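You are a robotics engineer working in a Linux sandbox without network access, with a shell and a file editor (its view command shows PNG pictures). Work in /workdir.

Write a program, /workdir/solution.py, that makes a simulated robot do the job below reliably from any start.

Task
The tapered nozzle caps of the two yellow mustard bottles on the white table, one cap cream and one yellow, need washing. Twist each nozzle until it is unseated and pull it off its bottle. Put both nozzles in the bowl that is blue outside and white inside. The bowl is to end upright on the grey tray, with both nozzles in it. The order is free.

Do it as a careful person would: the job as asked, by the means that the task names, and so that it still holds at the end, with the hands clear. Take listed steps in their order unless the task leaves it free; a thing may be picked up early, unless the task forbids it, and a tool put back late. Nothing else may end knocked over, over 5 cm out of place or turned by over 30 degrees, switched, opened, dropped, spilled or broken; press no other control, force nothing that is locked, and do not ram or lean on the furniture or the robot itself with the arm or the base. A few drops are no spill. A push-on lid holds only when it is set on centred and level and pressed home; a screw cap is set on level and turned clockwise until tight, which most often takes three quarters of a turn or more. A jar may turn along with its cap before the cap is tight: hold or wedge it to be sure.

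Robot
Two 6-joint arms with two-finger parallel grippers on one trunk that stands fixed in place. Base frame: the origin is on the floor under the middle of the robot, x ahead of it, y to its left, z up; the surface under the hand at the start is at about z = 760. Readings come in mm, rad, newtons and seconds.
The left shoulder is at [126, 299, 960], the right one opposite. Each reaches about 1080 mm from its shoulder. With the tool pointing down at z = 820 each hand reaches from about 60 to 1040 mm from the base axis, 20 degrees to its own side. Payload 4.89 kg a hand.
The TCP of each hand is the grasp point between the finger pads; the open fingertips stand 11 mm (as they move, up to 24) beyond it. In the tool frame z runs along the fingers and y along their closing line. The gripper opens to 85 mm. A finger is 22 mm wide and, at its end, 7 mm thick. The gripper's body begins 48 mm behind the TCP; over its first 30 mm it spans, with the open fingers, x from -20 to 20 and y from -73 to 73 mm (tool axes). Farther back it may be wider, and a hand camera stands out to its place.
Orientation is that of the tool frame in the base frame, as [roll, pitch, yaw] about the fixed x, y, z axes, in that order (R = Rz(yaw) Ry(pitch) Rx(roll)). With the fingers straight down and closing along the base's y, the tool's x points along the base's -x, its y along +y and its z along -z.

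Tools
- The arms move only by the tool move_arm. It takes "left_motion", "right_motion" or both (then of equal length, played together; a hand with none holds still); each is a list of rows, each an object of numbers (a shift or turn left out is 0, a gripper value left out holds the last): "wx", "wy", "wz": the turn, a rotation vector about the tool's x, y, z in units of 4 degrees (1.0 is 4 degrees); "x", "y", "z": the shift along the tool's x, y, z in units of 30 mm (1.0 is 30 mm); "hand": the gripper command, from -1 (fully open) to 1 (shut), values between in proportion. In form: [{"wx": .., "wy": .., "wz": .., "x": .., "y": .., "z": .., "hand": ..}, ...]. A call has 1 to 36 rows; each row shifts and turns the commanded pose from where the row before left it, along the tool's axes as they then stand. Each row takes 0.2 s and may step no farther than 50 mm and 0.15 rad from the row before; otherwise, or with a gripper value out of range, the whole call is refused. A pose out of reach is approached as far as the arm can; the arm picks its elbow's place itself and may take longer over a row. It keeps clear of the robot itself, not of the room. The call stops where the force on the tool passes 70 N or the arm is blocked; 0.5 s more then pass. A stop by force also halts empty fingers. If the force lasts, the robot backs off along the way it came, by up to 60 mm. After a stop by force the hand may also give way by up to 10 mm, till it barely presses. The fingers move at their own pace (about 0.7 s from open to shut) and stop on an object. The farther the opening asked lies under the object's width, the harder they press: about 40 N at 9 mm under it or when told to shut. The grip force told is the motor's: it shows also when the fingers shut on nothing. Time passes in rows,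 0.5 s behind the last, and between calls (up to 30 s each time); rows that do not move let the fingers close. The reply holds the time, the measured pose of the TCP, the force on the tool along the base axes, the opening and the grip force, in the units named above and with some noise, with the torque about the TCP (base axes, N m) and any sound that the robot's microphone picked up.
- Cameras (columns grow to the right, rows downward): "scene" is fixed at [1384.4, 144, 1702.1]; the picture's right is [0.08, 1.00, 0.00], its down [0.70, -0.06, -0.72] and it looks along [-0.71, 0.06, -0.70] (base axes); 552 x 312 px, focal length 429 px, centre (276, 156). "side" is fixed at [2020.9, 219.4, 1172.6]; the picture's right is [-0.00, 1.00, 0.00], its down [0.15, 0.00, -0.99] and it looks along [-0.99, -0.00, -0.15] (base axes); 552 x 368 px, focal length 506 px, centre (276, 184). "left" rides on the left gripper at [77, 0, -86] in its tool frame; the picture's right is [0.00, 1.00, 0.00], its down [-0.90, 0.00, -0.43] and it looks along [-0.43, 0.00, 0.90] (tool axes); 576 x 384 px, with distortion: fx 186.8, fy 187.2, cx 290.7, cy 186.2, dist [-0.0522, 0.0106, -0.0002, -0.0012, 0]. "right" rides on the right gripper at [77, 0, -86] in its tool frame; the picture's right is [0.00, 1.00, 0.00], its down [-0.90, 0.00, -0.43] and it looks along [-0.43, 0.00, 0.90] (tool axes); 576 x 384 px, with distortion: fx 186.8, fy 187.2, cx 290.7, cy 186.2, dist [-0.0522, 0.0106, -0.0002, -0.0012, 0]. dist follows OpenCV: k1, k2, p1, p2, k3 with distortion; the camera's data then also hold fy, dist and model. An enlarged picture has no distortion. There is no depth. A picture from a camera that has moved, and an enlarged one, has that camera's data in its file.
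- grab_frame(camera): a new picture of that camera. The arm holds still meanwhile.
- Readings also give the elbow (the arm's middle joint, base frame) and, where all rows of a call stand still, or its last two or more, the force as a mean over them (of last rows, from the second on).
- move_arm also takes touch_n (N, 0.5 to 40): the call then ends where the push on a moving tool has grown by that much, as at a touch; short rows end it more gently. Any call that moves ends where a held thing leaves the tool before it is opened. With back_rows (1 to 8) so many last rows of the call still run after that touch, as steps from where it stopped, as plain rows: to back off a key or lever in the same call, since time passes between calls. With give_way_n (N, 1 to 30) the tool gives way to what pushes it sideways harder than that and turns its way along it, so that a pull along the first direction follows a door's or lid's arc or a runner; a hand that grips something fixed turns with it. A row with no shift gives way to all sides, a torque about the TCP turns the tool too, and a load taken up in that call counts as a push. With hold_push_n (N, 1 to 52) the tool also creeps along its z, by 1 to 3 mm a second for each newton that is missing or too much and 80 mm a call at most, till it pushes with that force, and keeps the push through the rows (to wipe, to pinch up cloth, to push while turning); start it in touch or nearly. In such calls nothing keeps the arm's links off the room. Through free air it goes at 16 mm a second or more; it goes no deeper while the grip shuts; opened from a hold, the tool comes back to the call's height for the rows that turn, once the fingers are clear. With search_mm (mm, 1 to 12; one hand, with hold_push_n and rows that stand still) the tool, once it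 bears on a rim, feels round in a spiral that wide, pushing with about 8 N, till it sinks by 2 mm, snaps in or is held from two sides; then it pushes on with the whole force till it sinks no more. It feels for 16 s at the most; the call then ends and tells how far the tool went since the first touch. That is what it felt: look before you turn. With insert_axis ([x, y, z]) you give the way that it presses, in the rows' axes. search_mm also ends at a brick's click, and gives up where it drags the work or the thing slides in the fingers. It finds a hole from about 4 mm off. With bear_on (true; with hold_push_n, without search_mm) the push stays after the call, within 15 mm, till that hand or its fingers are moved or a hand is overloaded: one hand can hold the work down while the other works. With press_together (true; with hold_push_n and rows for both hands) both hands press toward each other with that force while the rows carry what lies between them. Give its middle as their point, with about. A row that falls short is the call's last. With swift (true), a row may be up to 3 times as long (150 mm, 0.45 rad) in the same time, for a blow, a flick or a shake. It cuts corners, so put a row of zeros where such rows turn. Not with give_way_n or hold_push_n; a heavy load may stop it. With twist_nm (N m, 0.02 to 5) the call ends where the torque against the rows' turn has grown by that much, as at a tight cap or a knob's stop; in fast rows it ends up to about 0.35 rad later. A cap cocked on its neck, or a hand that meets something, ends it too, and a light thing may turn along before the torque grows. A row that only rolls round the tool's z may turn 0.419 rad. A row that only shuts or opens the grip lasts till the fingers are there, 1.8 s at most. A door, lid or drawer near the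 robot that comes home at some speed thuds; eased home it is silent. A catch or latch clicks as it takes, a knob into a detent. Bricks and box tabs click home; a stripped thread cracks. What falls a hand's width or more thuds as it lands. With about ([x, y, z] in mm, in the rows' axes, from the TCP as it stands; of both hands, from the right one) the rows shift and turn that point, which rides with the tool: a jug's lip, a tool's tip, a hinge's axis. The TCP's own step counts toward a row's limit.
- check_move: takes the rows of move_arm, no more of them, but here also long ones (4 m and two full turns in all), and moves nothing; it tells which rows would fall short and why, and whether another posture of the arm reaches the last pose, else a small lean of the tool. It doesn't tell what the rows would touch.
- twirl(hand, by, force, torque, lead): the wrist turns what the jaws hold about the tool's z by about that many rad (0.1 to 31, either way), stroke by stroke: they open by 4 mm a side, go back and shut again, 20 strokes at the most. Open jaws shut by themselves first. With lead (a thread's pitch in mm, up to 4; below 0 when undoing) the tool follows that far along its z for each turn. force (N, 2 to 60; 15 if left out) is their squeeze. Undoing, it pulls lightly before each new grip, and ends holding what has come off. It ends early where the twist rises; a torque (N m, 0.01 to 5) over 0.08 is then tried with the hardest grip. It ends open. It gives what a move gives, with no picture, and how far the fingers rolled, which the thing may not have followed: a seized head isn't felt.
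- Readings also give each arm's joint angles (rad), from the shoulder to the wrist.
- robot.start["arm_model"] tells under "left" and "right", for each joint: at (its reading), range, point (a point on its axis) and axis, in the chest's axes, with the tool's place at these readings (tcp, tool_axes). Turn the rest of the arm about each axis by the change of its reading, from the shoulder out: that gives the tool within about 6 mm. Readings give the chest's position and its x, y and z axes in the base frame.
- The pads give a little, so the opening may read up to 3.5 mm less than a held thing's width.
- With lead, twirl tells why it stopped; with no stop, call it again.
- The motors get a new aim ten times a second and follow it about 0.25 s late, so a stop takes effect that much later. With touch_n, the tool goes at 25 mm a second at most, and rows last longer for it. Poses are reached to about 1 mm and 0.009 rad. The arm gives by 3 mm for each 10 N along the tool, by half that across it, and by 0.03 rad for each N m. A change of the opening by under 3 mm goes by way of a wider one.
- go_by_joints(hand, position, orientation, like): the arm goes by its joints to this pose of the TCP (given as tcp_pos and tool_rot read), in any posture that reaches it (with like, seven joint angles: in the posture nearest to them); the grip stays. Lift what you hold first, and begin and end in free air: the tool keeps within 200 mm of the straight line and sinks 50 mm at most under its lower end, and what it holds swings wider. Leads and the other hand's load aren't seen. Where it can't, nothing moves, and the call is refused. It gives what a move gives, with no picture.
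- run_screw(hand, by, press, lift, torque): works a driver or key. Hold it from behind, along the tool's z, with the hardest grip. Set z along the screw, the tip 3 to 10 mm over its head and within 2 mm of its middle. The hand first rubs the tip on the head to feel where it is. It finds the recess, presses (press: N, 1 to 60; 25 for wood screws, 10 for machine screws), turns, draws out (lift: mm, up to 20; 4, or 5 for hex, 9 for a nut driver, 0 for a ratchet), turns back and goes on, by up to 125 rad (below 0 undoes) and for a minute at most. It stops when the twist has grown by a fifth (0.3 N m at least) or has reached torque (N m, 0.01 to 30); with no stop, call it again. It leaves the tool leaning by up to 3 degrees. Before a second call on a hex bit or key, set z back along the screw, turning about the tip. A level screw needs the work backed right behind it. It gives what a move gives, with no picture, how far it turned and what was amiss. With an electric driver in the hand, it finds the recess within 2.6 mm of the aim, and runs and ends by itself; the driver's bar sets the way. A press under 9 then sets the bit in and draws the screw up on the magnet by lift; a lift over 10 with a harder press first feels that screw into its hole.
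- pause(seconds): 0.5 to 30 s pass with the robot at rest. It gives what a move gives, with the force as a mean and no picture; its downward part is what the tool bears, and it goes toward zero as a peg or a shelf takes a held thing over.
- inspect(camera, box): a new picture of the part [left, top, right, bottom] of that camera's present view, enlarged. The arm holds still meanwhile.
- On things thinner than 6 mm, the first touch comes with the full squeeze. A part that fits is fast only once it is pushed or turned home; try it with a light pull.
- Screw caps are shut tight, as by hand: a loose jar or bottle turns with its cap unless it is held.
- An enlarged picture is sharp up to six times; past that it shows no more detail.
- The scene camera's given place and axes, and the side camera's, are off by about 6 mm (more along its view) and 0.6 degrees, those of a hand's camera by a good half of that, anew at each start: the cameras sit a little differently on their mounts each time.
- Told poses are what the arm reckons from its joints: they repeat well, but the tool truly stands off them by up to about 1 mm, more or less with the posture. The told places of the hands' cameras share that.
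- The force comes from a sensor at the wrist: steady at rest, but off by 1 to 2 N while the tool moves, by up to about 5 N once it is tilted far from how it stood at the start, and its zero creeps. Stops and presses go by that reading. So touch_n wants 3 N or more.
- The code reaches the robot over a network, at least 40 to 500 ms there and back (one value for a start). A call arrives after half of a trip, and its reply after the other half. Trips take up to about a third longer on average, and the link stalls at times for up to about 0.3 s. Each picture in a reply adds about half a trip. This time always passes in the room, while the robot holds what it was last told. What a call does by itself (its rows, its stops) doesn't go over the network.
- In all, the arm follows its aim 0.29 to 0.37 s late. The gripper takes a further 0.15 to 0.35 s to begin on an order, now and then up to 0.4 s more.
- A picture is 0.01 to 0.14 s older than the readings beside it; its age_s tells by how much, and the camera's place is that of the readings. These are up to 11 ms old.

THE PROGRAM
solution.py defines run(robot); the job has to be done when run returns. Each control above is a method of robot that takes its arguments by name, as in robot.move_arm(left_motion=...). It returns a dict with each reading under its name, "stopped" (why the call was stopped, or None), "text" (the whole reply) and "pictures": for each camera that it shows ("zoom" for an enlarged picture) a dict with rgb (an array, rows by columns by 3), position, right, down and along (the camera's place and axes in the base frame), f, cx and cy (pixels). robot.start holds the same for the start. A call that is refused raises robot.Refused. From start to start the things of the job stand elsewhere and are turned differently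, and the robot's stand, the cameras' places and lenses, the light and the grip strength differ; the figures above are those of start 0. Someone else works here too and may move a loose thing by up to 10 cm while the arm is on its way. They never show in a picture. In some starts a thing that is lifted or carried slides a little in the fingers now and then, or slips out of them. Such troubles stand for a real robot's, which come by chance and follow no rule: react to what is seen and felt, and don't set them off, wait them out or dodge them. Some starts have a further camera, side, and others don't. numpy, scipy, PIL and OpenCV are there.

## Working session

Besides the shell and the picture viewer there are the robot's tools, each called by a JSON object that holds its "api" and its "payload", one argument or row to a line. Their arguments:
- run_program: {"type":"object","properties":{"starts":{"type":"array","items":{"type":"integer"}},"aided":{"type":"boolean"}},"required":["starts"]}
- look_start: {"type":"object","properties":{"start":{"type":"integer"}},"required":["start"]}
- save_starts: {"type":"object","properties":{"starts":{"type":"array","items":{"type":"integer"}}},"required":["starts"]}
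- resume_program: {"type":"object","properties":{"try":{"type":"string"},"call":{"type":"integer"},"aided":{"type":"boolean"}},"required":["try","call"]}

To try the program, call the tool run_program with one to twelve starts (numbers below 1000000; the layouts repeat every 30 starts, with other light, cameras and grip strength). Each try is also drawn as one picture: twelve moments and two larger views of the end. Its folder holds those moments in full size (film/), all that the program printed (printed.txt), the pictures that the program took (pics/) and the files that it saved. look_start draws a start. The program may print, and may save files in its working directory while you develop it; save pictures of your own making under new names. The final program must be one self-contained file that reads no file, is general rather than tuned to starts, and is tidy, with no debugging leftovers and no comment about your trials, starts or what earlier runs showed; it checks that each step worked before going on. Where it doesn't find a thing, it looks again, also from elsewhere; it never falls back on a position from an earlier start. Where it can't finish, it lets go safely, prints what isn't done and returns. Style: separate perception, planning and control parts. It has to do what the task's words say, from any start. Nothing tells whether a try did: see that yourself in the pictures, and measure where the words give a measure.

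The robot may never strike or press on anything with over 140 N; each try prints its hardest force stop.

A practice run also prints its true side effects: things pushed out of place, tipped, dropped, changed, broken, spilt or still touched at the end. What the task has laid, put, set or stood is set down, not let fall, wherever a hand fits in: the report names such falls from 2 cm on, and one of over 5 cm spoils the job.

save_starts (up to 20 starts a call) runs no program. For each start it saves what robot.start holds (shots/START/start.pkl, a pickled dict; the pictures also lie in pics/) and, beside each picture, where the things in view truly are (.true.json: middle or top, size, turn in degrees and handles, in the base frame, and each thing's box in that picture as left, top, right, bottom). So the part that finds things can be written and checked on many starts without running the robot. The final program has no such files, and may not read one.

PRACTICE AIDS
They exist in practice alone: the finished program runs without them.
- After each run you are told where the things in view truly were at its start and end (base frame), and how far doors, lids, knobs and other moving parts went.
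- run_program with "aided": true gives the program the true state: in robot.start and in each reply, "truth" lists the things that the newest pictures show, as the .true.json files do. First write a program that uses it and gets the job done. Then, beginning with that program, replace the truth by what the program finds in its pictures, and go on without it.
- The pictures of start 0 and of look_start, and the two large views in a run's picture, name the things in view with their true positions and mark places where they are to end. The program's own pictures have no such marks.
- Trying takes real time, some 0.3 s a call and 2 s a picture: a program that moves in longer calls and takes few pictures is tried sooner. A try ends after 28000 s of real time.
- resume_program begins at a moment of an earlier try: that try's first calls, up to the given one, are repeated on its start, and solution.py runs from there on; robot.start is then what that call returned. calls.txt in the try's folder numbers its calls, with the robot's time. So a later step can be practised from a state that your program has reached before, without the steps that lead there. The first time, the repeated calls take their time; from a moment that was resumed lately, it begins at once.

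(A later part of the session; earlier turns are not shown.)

{"api": "run_program", "payload": {
  "starts": [18,24,27,29,34,36,37,38,39,40,41,42],
  "aided": true
}}

```text
start 18: the program ran to its end; ended at 429 s after 313 calls; force stops 0; side effects: none; picture: runs/013_start18/film.png
truly, at the start (base frame, mm): honey mustard bottle middle [484.0, 524.0, 840.0], turned -80.0 degrees; nozzle cap middle [484.0, 524.0, 929.0], turned -80.0 degrees; bowl top [467.0, 76.0, 768.0], turned -82.0 degrees; mustard bottle middle [862.0, 291.0, 843.0], turned 90.0 degrees; nozzle cap middle [862.0, 291.0, 932.0], turned 90.0 degrees; cereal bowl middle [467.0, 76.0, 794.0], turned -82.0 degrees; object tray middle [550.0, -215.0, 771.0], turned 0.0 degrees
truly, at the end (base frame, mm): honey mustard bottle middle [485.0, 520.0, 840.0], turned -75.0 degrees; nozzle cap middle [575.0, -212.0, 794.0], turned 3.0 degrees; bowl top [555.0, -215.0, 772.0], turned -74.0 degrees; mustard bottle middle [863.0, 289.0, 843.0], turned 91.0 degrees; nozzle cap middle [540.0, -217.0, 789.0], turned 97.0 degrees; cereal bowl middle [555.0, -215.0, 798.0], turned -74.0 degrees; object tray middle [550.0, -215.0, 771.0], turned 0.0 degrees; kitchen scale tare button middle [634.0, -520.0, 779.0], slid to -0.0 (shut 0.0, open 2.0); kitchen scale middle [720.0, -465.0, 769.0], turned -90.0 degrees
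truly, parts that move: kitchen scale tare button slides from 0 (shut) to 2 (open) mm: -0 at the start, -0 to -0 on the way, -0 at the end; scale power button slides from 0 (shut) to 2 (open) mm: -0 at the start, -0 to -0 on the way, -0 at the end
[#19] Setback in move_bowl: the bowl was not carried on: FAULT bowl
[#96] Setback in uncap: the right hand was stopped: FAULT cap
[#163] Setback in uncap: the bottle was not carried on: FAULT bottle
[#229] Setback in uncap: the bottle slid in the fingers
[#310] Done: both caps lie in the bowl, and the bowl stands on the tray.

start 24: the program ran to its end; ended at 476 s after 363 calls; force stops 0; side effects: mustard honey/cap was dropped, not set down; picture: runs/013_start24/film.png
truly, at the start (base frame, mm): honey mustard bottle middle [558.0, 323.0, 840.0], turned 29.0 degrees; nozzle cap middle [558.0, 323.0, 929.0], turned 29.0 degrees; bowl top [497.0, 8.0, 768.0], turned -100.0 degrees; mustard bottle middle [912.0, 271.0, 843.0], turned 90.0 degrees; nozzle cap middle [912.0, 271.0, 932.0], turned 90.0 degrees; cereal bowl middle [497.0, 8.0, 794.0], turned -100.0 degrees; object tray middle [600.0, -235.0, 771.0], turned 0.0 degrees
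truly, at the end (base frame, mm): honey mustard bottle middle [561.0, 320.0, 840.0], turned 29.0 degrees; nozzle cap middle [541.0, -156.0, 789.0], turned -141.0 degrees; bowl top [549.0, -119.0, 785.0], turned -99.0 degrees; mustard bottle middle [913.0, 270.0, 843.0], turned 91.0 degrees; nozzle cap middle [577.0, -133.0, 797.0], turned 126.0 degrees; cereal bowl middle [549.0, -129.0, 809.0], turned -99.0 degrees; object tray middle [600.0, -235.0, 771.0], turned 0.0 degrees; kitchen scale tare button middle [684.0, -540.0, 779.0], slid to -0.0 (shut 0.0, open 2.0)
truly, parts that move: scale power button slides from 0 (shut) to 2 (open) mm: -0 at the start, -0 to -0 on the way, -0 at the end; kitchen scale tare button slides from 0 (shut) to 2 (open) mm: -0 at the start, -0 to -0 on the way, -0 at the end
[#23] Setback in move_bowl: the bowl was not carried on: FAULT bowl
[#37] Setback in move_bowl: the bowl is not seen from near by
[#48] Setback in move_bowl: the bowl is not seen from near by
[#100] Setback in uncap: the right hand was stopped: FAULT cap
[#132] Setback in uncap: the bottle was not carried on: FAULT bottle
[#241] Setback in uncap: the bowl is not seen under the hand
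[#298] Setback in move_bowl: the bowl is not seen from near by
[#309] Setback in move_bowl: the bowl is not seen from near by
[#320] Setback in move_bowl: the bowl is not seen from near by
[#331] Setback in move_bowl: the bowl is not seen from near by
[#342] Setback in move_bowl: the bowl is not seen from near by
[#354] Setback in move_bowl: the bowl is not seen from near by
[#360] Not done: the bowl is not on the tray

start 27: the program ran to its end; ended at 441 s after 292 calls; force stops 0; side effects: none; picture: runs/013_start27/film.png
truly, at the start (base frame, mm): honey mustard bottle middle [494.0, 697.0, 840.0], turned -168.0 degrees; nozzle cap middle [494.0, 697.0, 929.0], turned -168.0 degrees; bowl top [495.0, 308.0, 768.0], turned -64.0 degrees; mustard bottle middle [912.0, 376.0, 843.0], turned 90.0 degrees; nozzle cap middle [912.0, 376.0, 932.0], turned 90.0 degrees; cereal bowl middle [495.0, 308.0, 794.0], turned -64.0 degrees; object tray middle [543.0, -128.0, 771.0], turned -3.0 degrees
truly, at the end (base frame, mm): honey mustard bottle middle [493.0, 696.0, 840.0], turned -169.0 degrees; nozzle cap middle [566.0, -126.0, 794.0], turned -69.0 degrees; bowl top [546.0, -131.0, 772.0], turned -71.0 degrees; mustard bottle middle [912.0, 377.0, 843.0], turned 91.0 degrees; nozzle cap middle [532.0, -132.0, 789.0], turned 176.0 degrees; cereal bowl middle [546.0, -131.0, 798.0], turned -71.0 degrees; object tray middle [543.0, -128.0, 771.0], turned -3.0 degrees; kitchen scale tare button middle [684.0, -435.0, 779.0], slid to -0.0 (shut 0.0, open 2.0)
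truly, parts that move: kitchen scale tare button slides from 0 (shut) to 2 (open) mm: -0 at the start, -0 to -0 on the way, -0 at the end; scale power button slides from 0 (shut) to 2 (open) mm: -0 at the start, -0 to -0 on the way, -0 at the end
[#19] Setback in move_bowl: the bowl was not carried on: FAULT bowl
[#83] Setback in uncap: the bottle was not carried on: FAULT bottle
[#207] Setback in uncap: the right hand was stopped: FAULT cap
[#289] Done: both caps lie in the bowl, and the bowl stands on the tray.

start 29: the program ran to its end; ended at 558 s after 299 calls; force stops 0; side effects: none; picture: runs/013_start29/film.png
truly, at the start (base frame, mm): honey mustard bottle middle [542.0, 574.0, 840.0], turned -148.0 degrees; nozzle cap middle [542.0, 574.0, 929.0], turned -148.0 degrees; bowl top [528.0, 356.0, 768.0], turned 160.0 degrees; mustard bottle middle [962.0, 393.0, 843.0], turned 90.0 degrees; nozzle cap middle [962.0, 393.0, 932.0], turned 90.0 degrees; cereal bowl middle [528.0, 356.0, 794.0], turned 160.0 degrees; object tray middle [650.0, -113.0, 771.0], turned 0.0 degrees
truly, at the end (base frame, mm): honey mustard bottle middle [542.0, 574.0, 840.0], turned -148.0 degrees; nozzle cap middle [669.0, -122.0, 792.0], turned -68.0 degrees; bowl top [651.0, -124.0, 772.0], turned 158.0 degrees; mustard bottle middle [960.0, 390.0, 843.0], turned 94.0 degrees; nozzle cap middle [636.0, -130.0, 792.0], turned 129.0 degrees; cereal bowl middle [651.0, -124.0, 798.0], turned 158.0 degrees; object tray middle [650.0, -113.0, 771.0], turned 0.0 degrees; kitchen scale tare button middle [734.0, -418.0, 779.0], slid to -0.0 (shut 0.0, open 2.0)
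truly, parts that move: kitchen scale tare button slides from 0 (shut) to 2 (open) mm: -0 at the start, -0 to -0 on the way, -0 at the end; scale power button slides from 0 (shut) to 2 (open) mm: -0 at the start, -0 to -0 on the way, -0 at the end
[#23] Setback in move_bowl: the bowl was not carried on: FAULT bowl
[#107] Setback in uncap: the right hand was stopped: FAULT cap
[#174] Setback in uncap: the bottle was not carried on: FAULT bottle
[#296] Done: both caps lie in the bowl, and the bowl stands on the tray.

start 34: the program ran to its end; ended at 532 s after 297 calls; force stops 0; side effects: none; picture: runs/013_start34/film.png
truly, at the start (base frame, mm): honey mustard bottle middle [404.0, 675.0, 840.0], turned 116.0 degrees; nozzle cap middle [404.0, 675.0, 929.0], turned 116.0 degrees; bowl top [436.0, 391.0, 768.0], turned -52.0 degrees; mustard bottle middle [862.0, 442.0, 843.0], turned 90.0 degrees; nozzle cap middle [862.0, 442.0, 932.0], turned 90.0 degrees; cereal bowl middle [436.0, 391.0, 794.0], turned -52.0 degrees; object tray middle [550.0, -63.0, 771.0], turned 0.0 degrees
truly, at the end (base frame, mm): honey mustard bottle middle [410.0, 674.0, 840.0], turned 121.0 degrees; nozzle cap middle [570.0, -62.0, 793.0], turned -73.0 degrees; bowl top [552.0, -70.0, 772.0], turned -48.0 degrees; mustard bottle middle [861.0, 443.0, 843.0], turned 89.0 degrees; nozzle cap middle [538.0, -76.0, 789.0], turned -175.0 degrees; cereal bowl middle [552.0, -70.0, 798.0], turned -48.0 degrees; object tray middle [550.0, -63.0, 771.0], turned 0.0 degrees; kitchen scale tare button middle [634.0, -368.0, 779.0], slid to -0.0 (shut 0.0, open 2.0)
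truly, parts that move: kitchen scale tare button slides from 0 (shut) to 2 (open) mm: -0 at the start, -0 to -0 on the way, -0 at the end; scale power button slides from 0 (shut) to 2 (open) mm: -0 at the start, -0 to -0 on the way, -0 at the end
[#20] Setback in move_bowl: the bowl was not carried on: FAULT bowl
[#122] Setback in uncap: the bottle was not carried on: FAULT bottle
[#210] Setback in uncap: the right hand was stopped: FAULT cap
[#294] Done: both caps lie in the bowl, and the bowl stands on the tray.

start 36: the program ran to its end; ended at 477 s after 319 calls; force stops 0; side effects: none; picture: runs/013_start36/film.png
truly, at the start (base frame, mm): honey mustard bottle middle [525.0, 444.0, 840.0], turned -8.0 degrees; nozzle cap middle [525.0, 444.0, 929.0], turned -8.0 degrees; bowl top [483.0, 176.0, 768.0], turned -116.0 degrees; mustard bottle middle [912.0, 241.0, 843.0], turned 90.0 degrees; nozzle cap middle [912.0, 241.0, 932.0], turned 90.0 degrees; cereal bowl middle [483.0, 176.0, 794.0], turned -116.0 degrees; object tray middle [600.0, -264.0, 771.0], turned 0.0 degrees
truly, at the end (base frame, mm): honey mustard bottle middle [524.0, 444.0, 840.0], turned -16.0 degrees; nozzle cap middle [627.0, -259.0, 788.0], turned -39.0 degrees; bowl top [601.0, -262.0, 772.0], turned -117.0 degrees; mustard bottle middle [912.0, 244.0, 843.0], turned 92.0 degrees; nozzle cap middle [583.0, -262.0, 792.0], turned 179.0 degrees; cereal bowl middle [601.0, -262.0, 798.0], turned -117.0 degrees; object tray middle [600.0, -264.0, 771.0], turned 0.0 degrees; scale power button middle [658.0, -514.0, 770.0], slid to -0.0 (shut 0.0, open 2.0); kitchen scale tare button middle [684.0, -569.0, 779.0], slid to -0.0 (shut 0.0, open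 2.0)
truly, parts that move: scale power button slides from 0 (shut) to 2 (open) mm: -0 at the start, -0 to -0 on the way, -0 at the end; kitchen scale tare button slides from 0 (shut) to 2 (open) mm: -0 at the start, -0 to -0 on the way, -0 at the end
[#24] Setback in move_bowl: the bowl was not carried on: FAULT bowl
[#145] Setback in uncap: the bottle was not carried on: FAULT bottle
[#197] Setback in uncap: the right hand was stopped: FAULT cap
[#238] Setback in fetch_cap: the left hand was stopped: stopped in row 18 (left hand): the held thing left the tool; the commanded pose is now the measured one
[#316] Done: both caps lie in the bowl, and the bowl stands on the tray.

start 37: the program ran to its end; ended at 447 s after 295 calls; force stops 0; side effects: none; picture: runs/013_start37/film.png
truly, at the start (base frame, mm): honey mustard bottle middle [471.0, 363.0, 840.0], turned 23.0 degrees; nozzle cap middle [471.0, 363.0, 929.0], turned 23.0 degrees; bowl top [503.0, 48.0, 768.0], turned -76.0 degrees; mustard bottle middle [843.0, 196.0, 843.0], turned 90.0 degrees; nozzle cap middle [843.0, 196.0, 932.0], turned 90.0 degrees; cereal bowl middle [503.0, 48.0, 794.0], turned -76.0 degrees; object tray middle [532.0, -310.0, 771.0], turned 0.0 degrees
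truly, at the end (base frame, mm): honey mustard bottle middle [474.0, 365.0, 840.0], turned 23.0 degrees; nozzle cap middle [555.0, -323.0, 789.0], turned -98.0 degrees; bowl top [527.0, -321.0, 772.0], turned -72.0 degrees; mustard bottle middle [845.0, 195.0, 843.0], turned 90.0 degrees; nozzle cap middle [513.0, -323.0, 789.0], turned 160.0 degrees; cereal bowl middle [527.0, -321.0, 798.0], turned -72.0 degrees; object tray middle [532.0, -310.0, 771.0], turned 0.0 degrees; kitchen scale tare button middle [616.0, -615.0, 779.0], slid to -0.0 (shut 0.0, open 2.0); kitchen scale middle [702.0, -560.0, 769.0], turned -90.0 degrees
truly, parts that move: scale power button slides from 0 (shut) to 2 (open) mm: -0 at the start, -0 to -0 on the way, -0 at the end; kitchen scale tare button slides from 0 (shut) to 2 (open) mm: -0 at the start, -0 to -0 on the way, -0 at the end
[#15] Setback in move_bowl: the bowl is no longer where it was seen
[#34] Setback in move_bowl: the bowl was not carried on: FAULT bowl
[#126] Setback in uncap: the bottle was not carried on: FAULT bottle
[#211] Setback in uncap: the right hand was stopped: FAULT cap
[#292] Done: both caps lie in the bowl, and the bowl stands on the tray.

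start 38: the program ran to its end; ended at 435 s after 280 calls; force stops 0; side effects: none; picture: runs/013_start38/film.png
truly, at the start (base frame, mm): honey mustard bottle middle [504.0, 535.0, 840.0], turned 74.0 degrees; nozzle cap middle [504.0, 535.0, 929.0], turned 74.0 degrees; bowl top [545.0, 28.0, 768.0], turned -24.0 degrees; mustard bottle middle [927.0, 196.0, 843.0], turned 90.0 degrees; nozzle cap middle [927.0, 196.0, 932.0], turned 90.0 degrees; cereal bowl middle [545.0, 28.0, 794.0], turned -24.0 degrees; object tray middle [615.0, -310.0, 771.0], turned 0.0 degrees
truly, at the end (base frame, mm): honey mustard bottle middle [505.0, 534.0, 840.0], turned 74.0 degrees; nozzle cap middle [634.0, -313.0, 793.0], turned 137.0 degrees; bowl top [614.0, -314.0, 772.0], turned -26.0 degrees; mustard bottle middle [922.0, 196.0, 843.0], turned 91.0 degrees; nozzle cap middle [599.0, -314.0, 789.0], turned 92.0 degrees; cereal bowl middle [614.0, -314.0, 798.0], turned -26.0 degrees; object tray middle [615.0, -310.0, 771.0], turned 0.0 degrees; kitchen scale tare button middle [699.0, -615.0, 779.0], slid to -0.0 (shut 0.0, open 2.0)
truly, parts that move: kitchen scale tare button slides from 0 (shut) to 2 (open) mm: -0 at the start, -0 to -0 on the way, -0 at the end; scale power button slides from 0 (shut) to 2 (open) mm: -0 at the start, -0 to -0 on the way, -0 at the end
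[#23] Setback in move_bowl: the bowl was not carried on: FAULT bowl
[#98] Setback in uncap: the right hand was stopped: FAULT cap
[#230] Setback in uncap: the bottle was not carried on: FAULT bottle
[#277] Done: both caps lie in the bowl, and the bowl stands on the tray.

start 39: the program ran to its end; ended at 488 s after 314 calls; force stops 0; side effects: none; picture: runs/013_start39/film.png
truly, at the start (base frame, mm): honey mustard bottle middle [534.0, 797.0, 840.0], turned -150.0 degrees; nozzle cap middle [534.0, 797.0, 929.0], turned -150.0 degrees; bowl top [480.0, 430.0, 768.0], turned 91.0 degrees; mustard bottle middle [912.0, 432.0, 843.0], turned 90.0 degrees; nozzle cap middle [912.0, 432.0, 932.0], turned 90.0 degrees; cereal bowl middle [480.0, 430.0, 794.0], turned 91.0 degrees; object tray middle [600.0, -73.0, 771.0], turned 0.0 degrees
truly, at the end (base frame, mm): honey mustard bottle middle [533.0, 797.0, 840.0], turned -150.0 degrees; nozzle cap middle [619.0, -71.0, 796.0], turned -69.0 degrees; bowl top [593.0, -81.0, 772.0], turned 93.0 degrees; mustard bottle middle [910.0, 429.0, 843.0], turned 95.0 degrees; nozzle cap middle [581.0, -93.0, 785.0], turned 3.0 degrees; cereal bowl middle [593.0, -81.0, 798.0], turned 93.0 degrees; object tray middle [600.0, -73.0, 771.0], turned 0.0 degrees; kitchen scale tare button middle [684.0, -378.0, 779.0], slid to -0.0 (shut 0.0, open 2.0)
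truly, parts that move: kitchen scale tare button slides from 0 (shut) to 2 (open) mm: -0 at the start, -0 to -0 on the way, -0 at the end; scale power button slides from 0 (shut) to 2 (open) mm: -0 at the start, -0 to -0 on the way, -0 at the end
[#15] Setback in move_bowl: the bowl is no longer where it was seen
[#39] Setback in move_bowl: the bowl was not carried on: FAULT bowl
[#103] Setback in uncap: the bottle was not carried on: FAULT bottle
[#156] Setback in uncap: the right hand was stopped: FAULT cap
[#311] Done: both caps lie in the bowl, and the bowl stands on the tray.

start 40: the program ran to its end; ended at 661 s after 381 calls; force stops 0; side effects: none; picture: runs/013_start40/film.png
truly, at the start (base frame, mm): honey mustard bottle middle [541.0, 608.0, 840.0], turned 112.0 degrees; nozzle cap middle [541.0, 608.0, 929.0], turned 112.0 degrees; bowl top [559.0, 143.0, 768.0], turned -65.0 degrees; mustard bottle middle [912.0, 388.0, 843.0], turned 90.0 degrees; nozzle cap middle [912.0, 388.0, 932.0], turned 90.0 degrees; cereal bowl middle [559.0, 143.0, 794.0], turned -65.0 degrees; object tray middle [600.0, -118.0, 771.0], turned 0.0 degrees
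truly, at the end (base frame, mm): honey mustard bottle middle [540.0, 607.0, 840.0], turned 115.0 degrees; nozzle cap middle [579.0, -150.0, 789.0], turned -175.0 degrees; bowl top [595.0, -144.0, 772.0], turned -76.0 degrees; mustard bottle middle [909.0, 386.0, 843.0], turned 89.0 degrees; nozzle cap middle [617.0, -148.0, 785.0], turned -111.0 degrees; cereal bowl middle [595.0, -144.0, 798.0], turned -76.0 degrees; object tray middle [600.0, -118.0, 771.0], turned 0.0 degrees; kitchen scale tare button middle [684.0, -423.0, 779.0], slid to -0.0 (shut 0.0, open 2.0)
truly, parts that move: scale power button slides from 0 (shut) to 2 (open) mm: -0 at the start, -0 to -0 on the way, -0 at the end; kitchen scale tare button slides from 0 (shut) to 2 (open) mm: -0 at the start, -0 to -0 on the way, -0 at the end
[#15] Setback in move_bowl: the bowl is no longer where it was seen
[#39] Setback in move_bowl: the bowl was not carried on: FAULT bowl
[#96] Setback in uncap: the bottle was not carried on: FAULT bottle
[#151] Setback in uncap: the right hand was stopped: FAULT cap
[#184] Setback in fetch_cap: a dropped cap cannot be reached
[#208] Setback in fetch_cap: a dropped cap cannot be reached
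[#232] Setback in fetch_cap: a dropped cap cannot be reached
[#378] Done: both caps lie in the bowl, and the bowl stands on the tray.

start 41: the program ran to its end; ended at 607 s after 341 calls; force stops 0; side effects: none; picture: runs/013_start41/film.png
truly, at the start (base frame, mm): honey mustard bottle middle [487.0, 559.0, 840.0], turned 19.0 degrees; nozzle cap middle [487.0, 559.0, 929.0], turned 19.0 degrees; bowl top [578.0, 366.0, 768.0], turned -117.0 degrees; mustard bottle middle [912.0, 358.0, 843.0], turned 90.0 degrees; nozzle cap middle [912.0, 358.0, 932.0], turned 90.0 degrees; cereal bowl middle [578.0, 366.0, 794.0], turned -117.0 degrees; object tray middle [555.0, -150.0, 771.0], turned 1.0 degrees
truly, at the end (base frame, mm): honey mustard bottle middle [478.0, 556.0, 840.0], turned 14.0 degrees; nozzle cap middle [583.0, -156.0, 794.0], turned -93.0 degrees; bowl top [561.0, -158.0, 772.0], turned -105.0 degrees; mustard bottle middle [907.0, 356.0, 843.0], turned 91.0 degrees; nozzle cap middle [548.0, -161.0, 789.0], turned 175.0 degrees; cereal bowl middle [561.0, -158.0, 798.0], turned -105.0 degrees; object tray middle [555.0, -150.0, 771.0], turned 1.0 degrees; kitchen scale tare button middle [684.0, -453.0, 779.0], slid to -0.0 (shut 0.0, open 2.0)
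truly, parts that move: kitchen scale tare button slides from 0 (shut) to 2 (open) mm: -0 at the start, -0 to -0 on the way, -0 at the end; scale power button slides from 0 (shut) to 2 (open) mm: -0 at the start, -0 to -0 on the way, -0 at the end
[#19] Setback in move_bowl: the bowl was not carried on: FAULT bowl
[#146] Setback in uncap: the bottle is no longer where it was seen
[#170] Setback in uncap: the bottle was not carried on: FAULT bottle
[#194] Setback in uncap: the left hand was stopped: stopped in row 19 (left hand): the force on the tool changed by as much as was asked; the commanded pose now lies on the row's line, as far along as the tool got
[#249] Setback in uncap: the right hand was stopped: FAULT cap
[#338] Done: both caps lie in the bowl, and the bowl stands on the tray.

start 42: the program ran to its end; ended at 476 s after 265 calls; force stops 0; side effects: mustard bottle/cap was dropped, not set down; picture: runs/013_start42/film.png
truly, at the start (base frame, mm): honey mustard bottle middle [520.0, 671.0, 840.0], turned -100.0 degrees; nozzle cap middle [520.0, 671.0, 929.0], turned -100.0 degrees; bowl top [517.0, 411.0, 768.0], turned -161.0 degrees; mustard bottle middle [962.0, 406.0, 843.0], turned 90.0 degrees; nozzle cap middle [962.0, 406.0, 932.0], turned 90.0 degrees; cereal bowl middle [517.0, 411.0, 794.0], turned -161.0 degrees; object tray middle [650.0, -100.0, 771.0], turned 0.0 degrees
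truly, at the end (base frame, mm): honey mustard bottle middle [521.0, 674.0, 840.0], turned -100.0 degrees; nozzle cap middle [646.0, -87.0, 794.0], turned 33.0 degrees; bowl top [638.0, -107.0, 772.0], turned -154.0 degrees; mustard bottle middle [959.0, 407.0, 843.0], turned 94.0 degrees; nozzle cap middle [638.0, -117.0, 785.0], turned 117.0 degrees; cereal bowl middle [638.0, -107.0, 798.0], turned -154.0 degrees; object tray middle [650.0, -100.0, 771.0], turned 0.0 degrees
truly, parts that move: scale power button slides from 0 (shut) to 2 (open) mm: -0 at the start, -0 to -0 on the way, -0 at the end; kitchen scale tare button slides from 0 (shut) to 2 (open) mm: -0 at the start, -0 to -0 on the way, -0 at the end
[#25] Setback in move_bowl: the bowl was not carried on: FAULT bowl
[#112] Setback in uncap: the right hand was stopped: FAULT cap
[#176] Setback in uncap: the bottle was not carried on: FAULT bottle
[#262] Done: both caps lie in the bowl, and the bowl stands on the tray.
```

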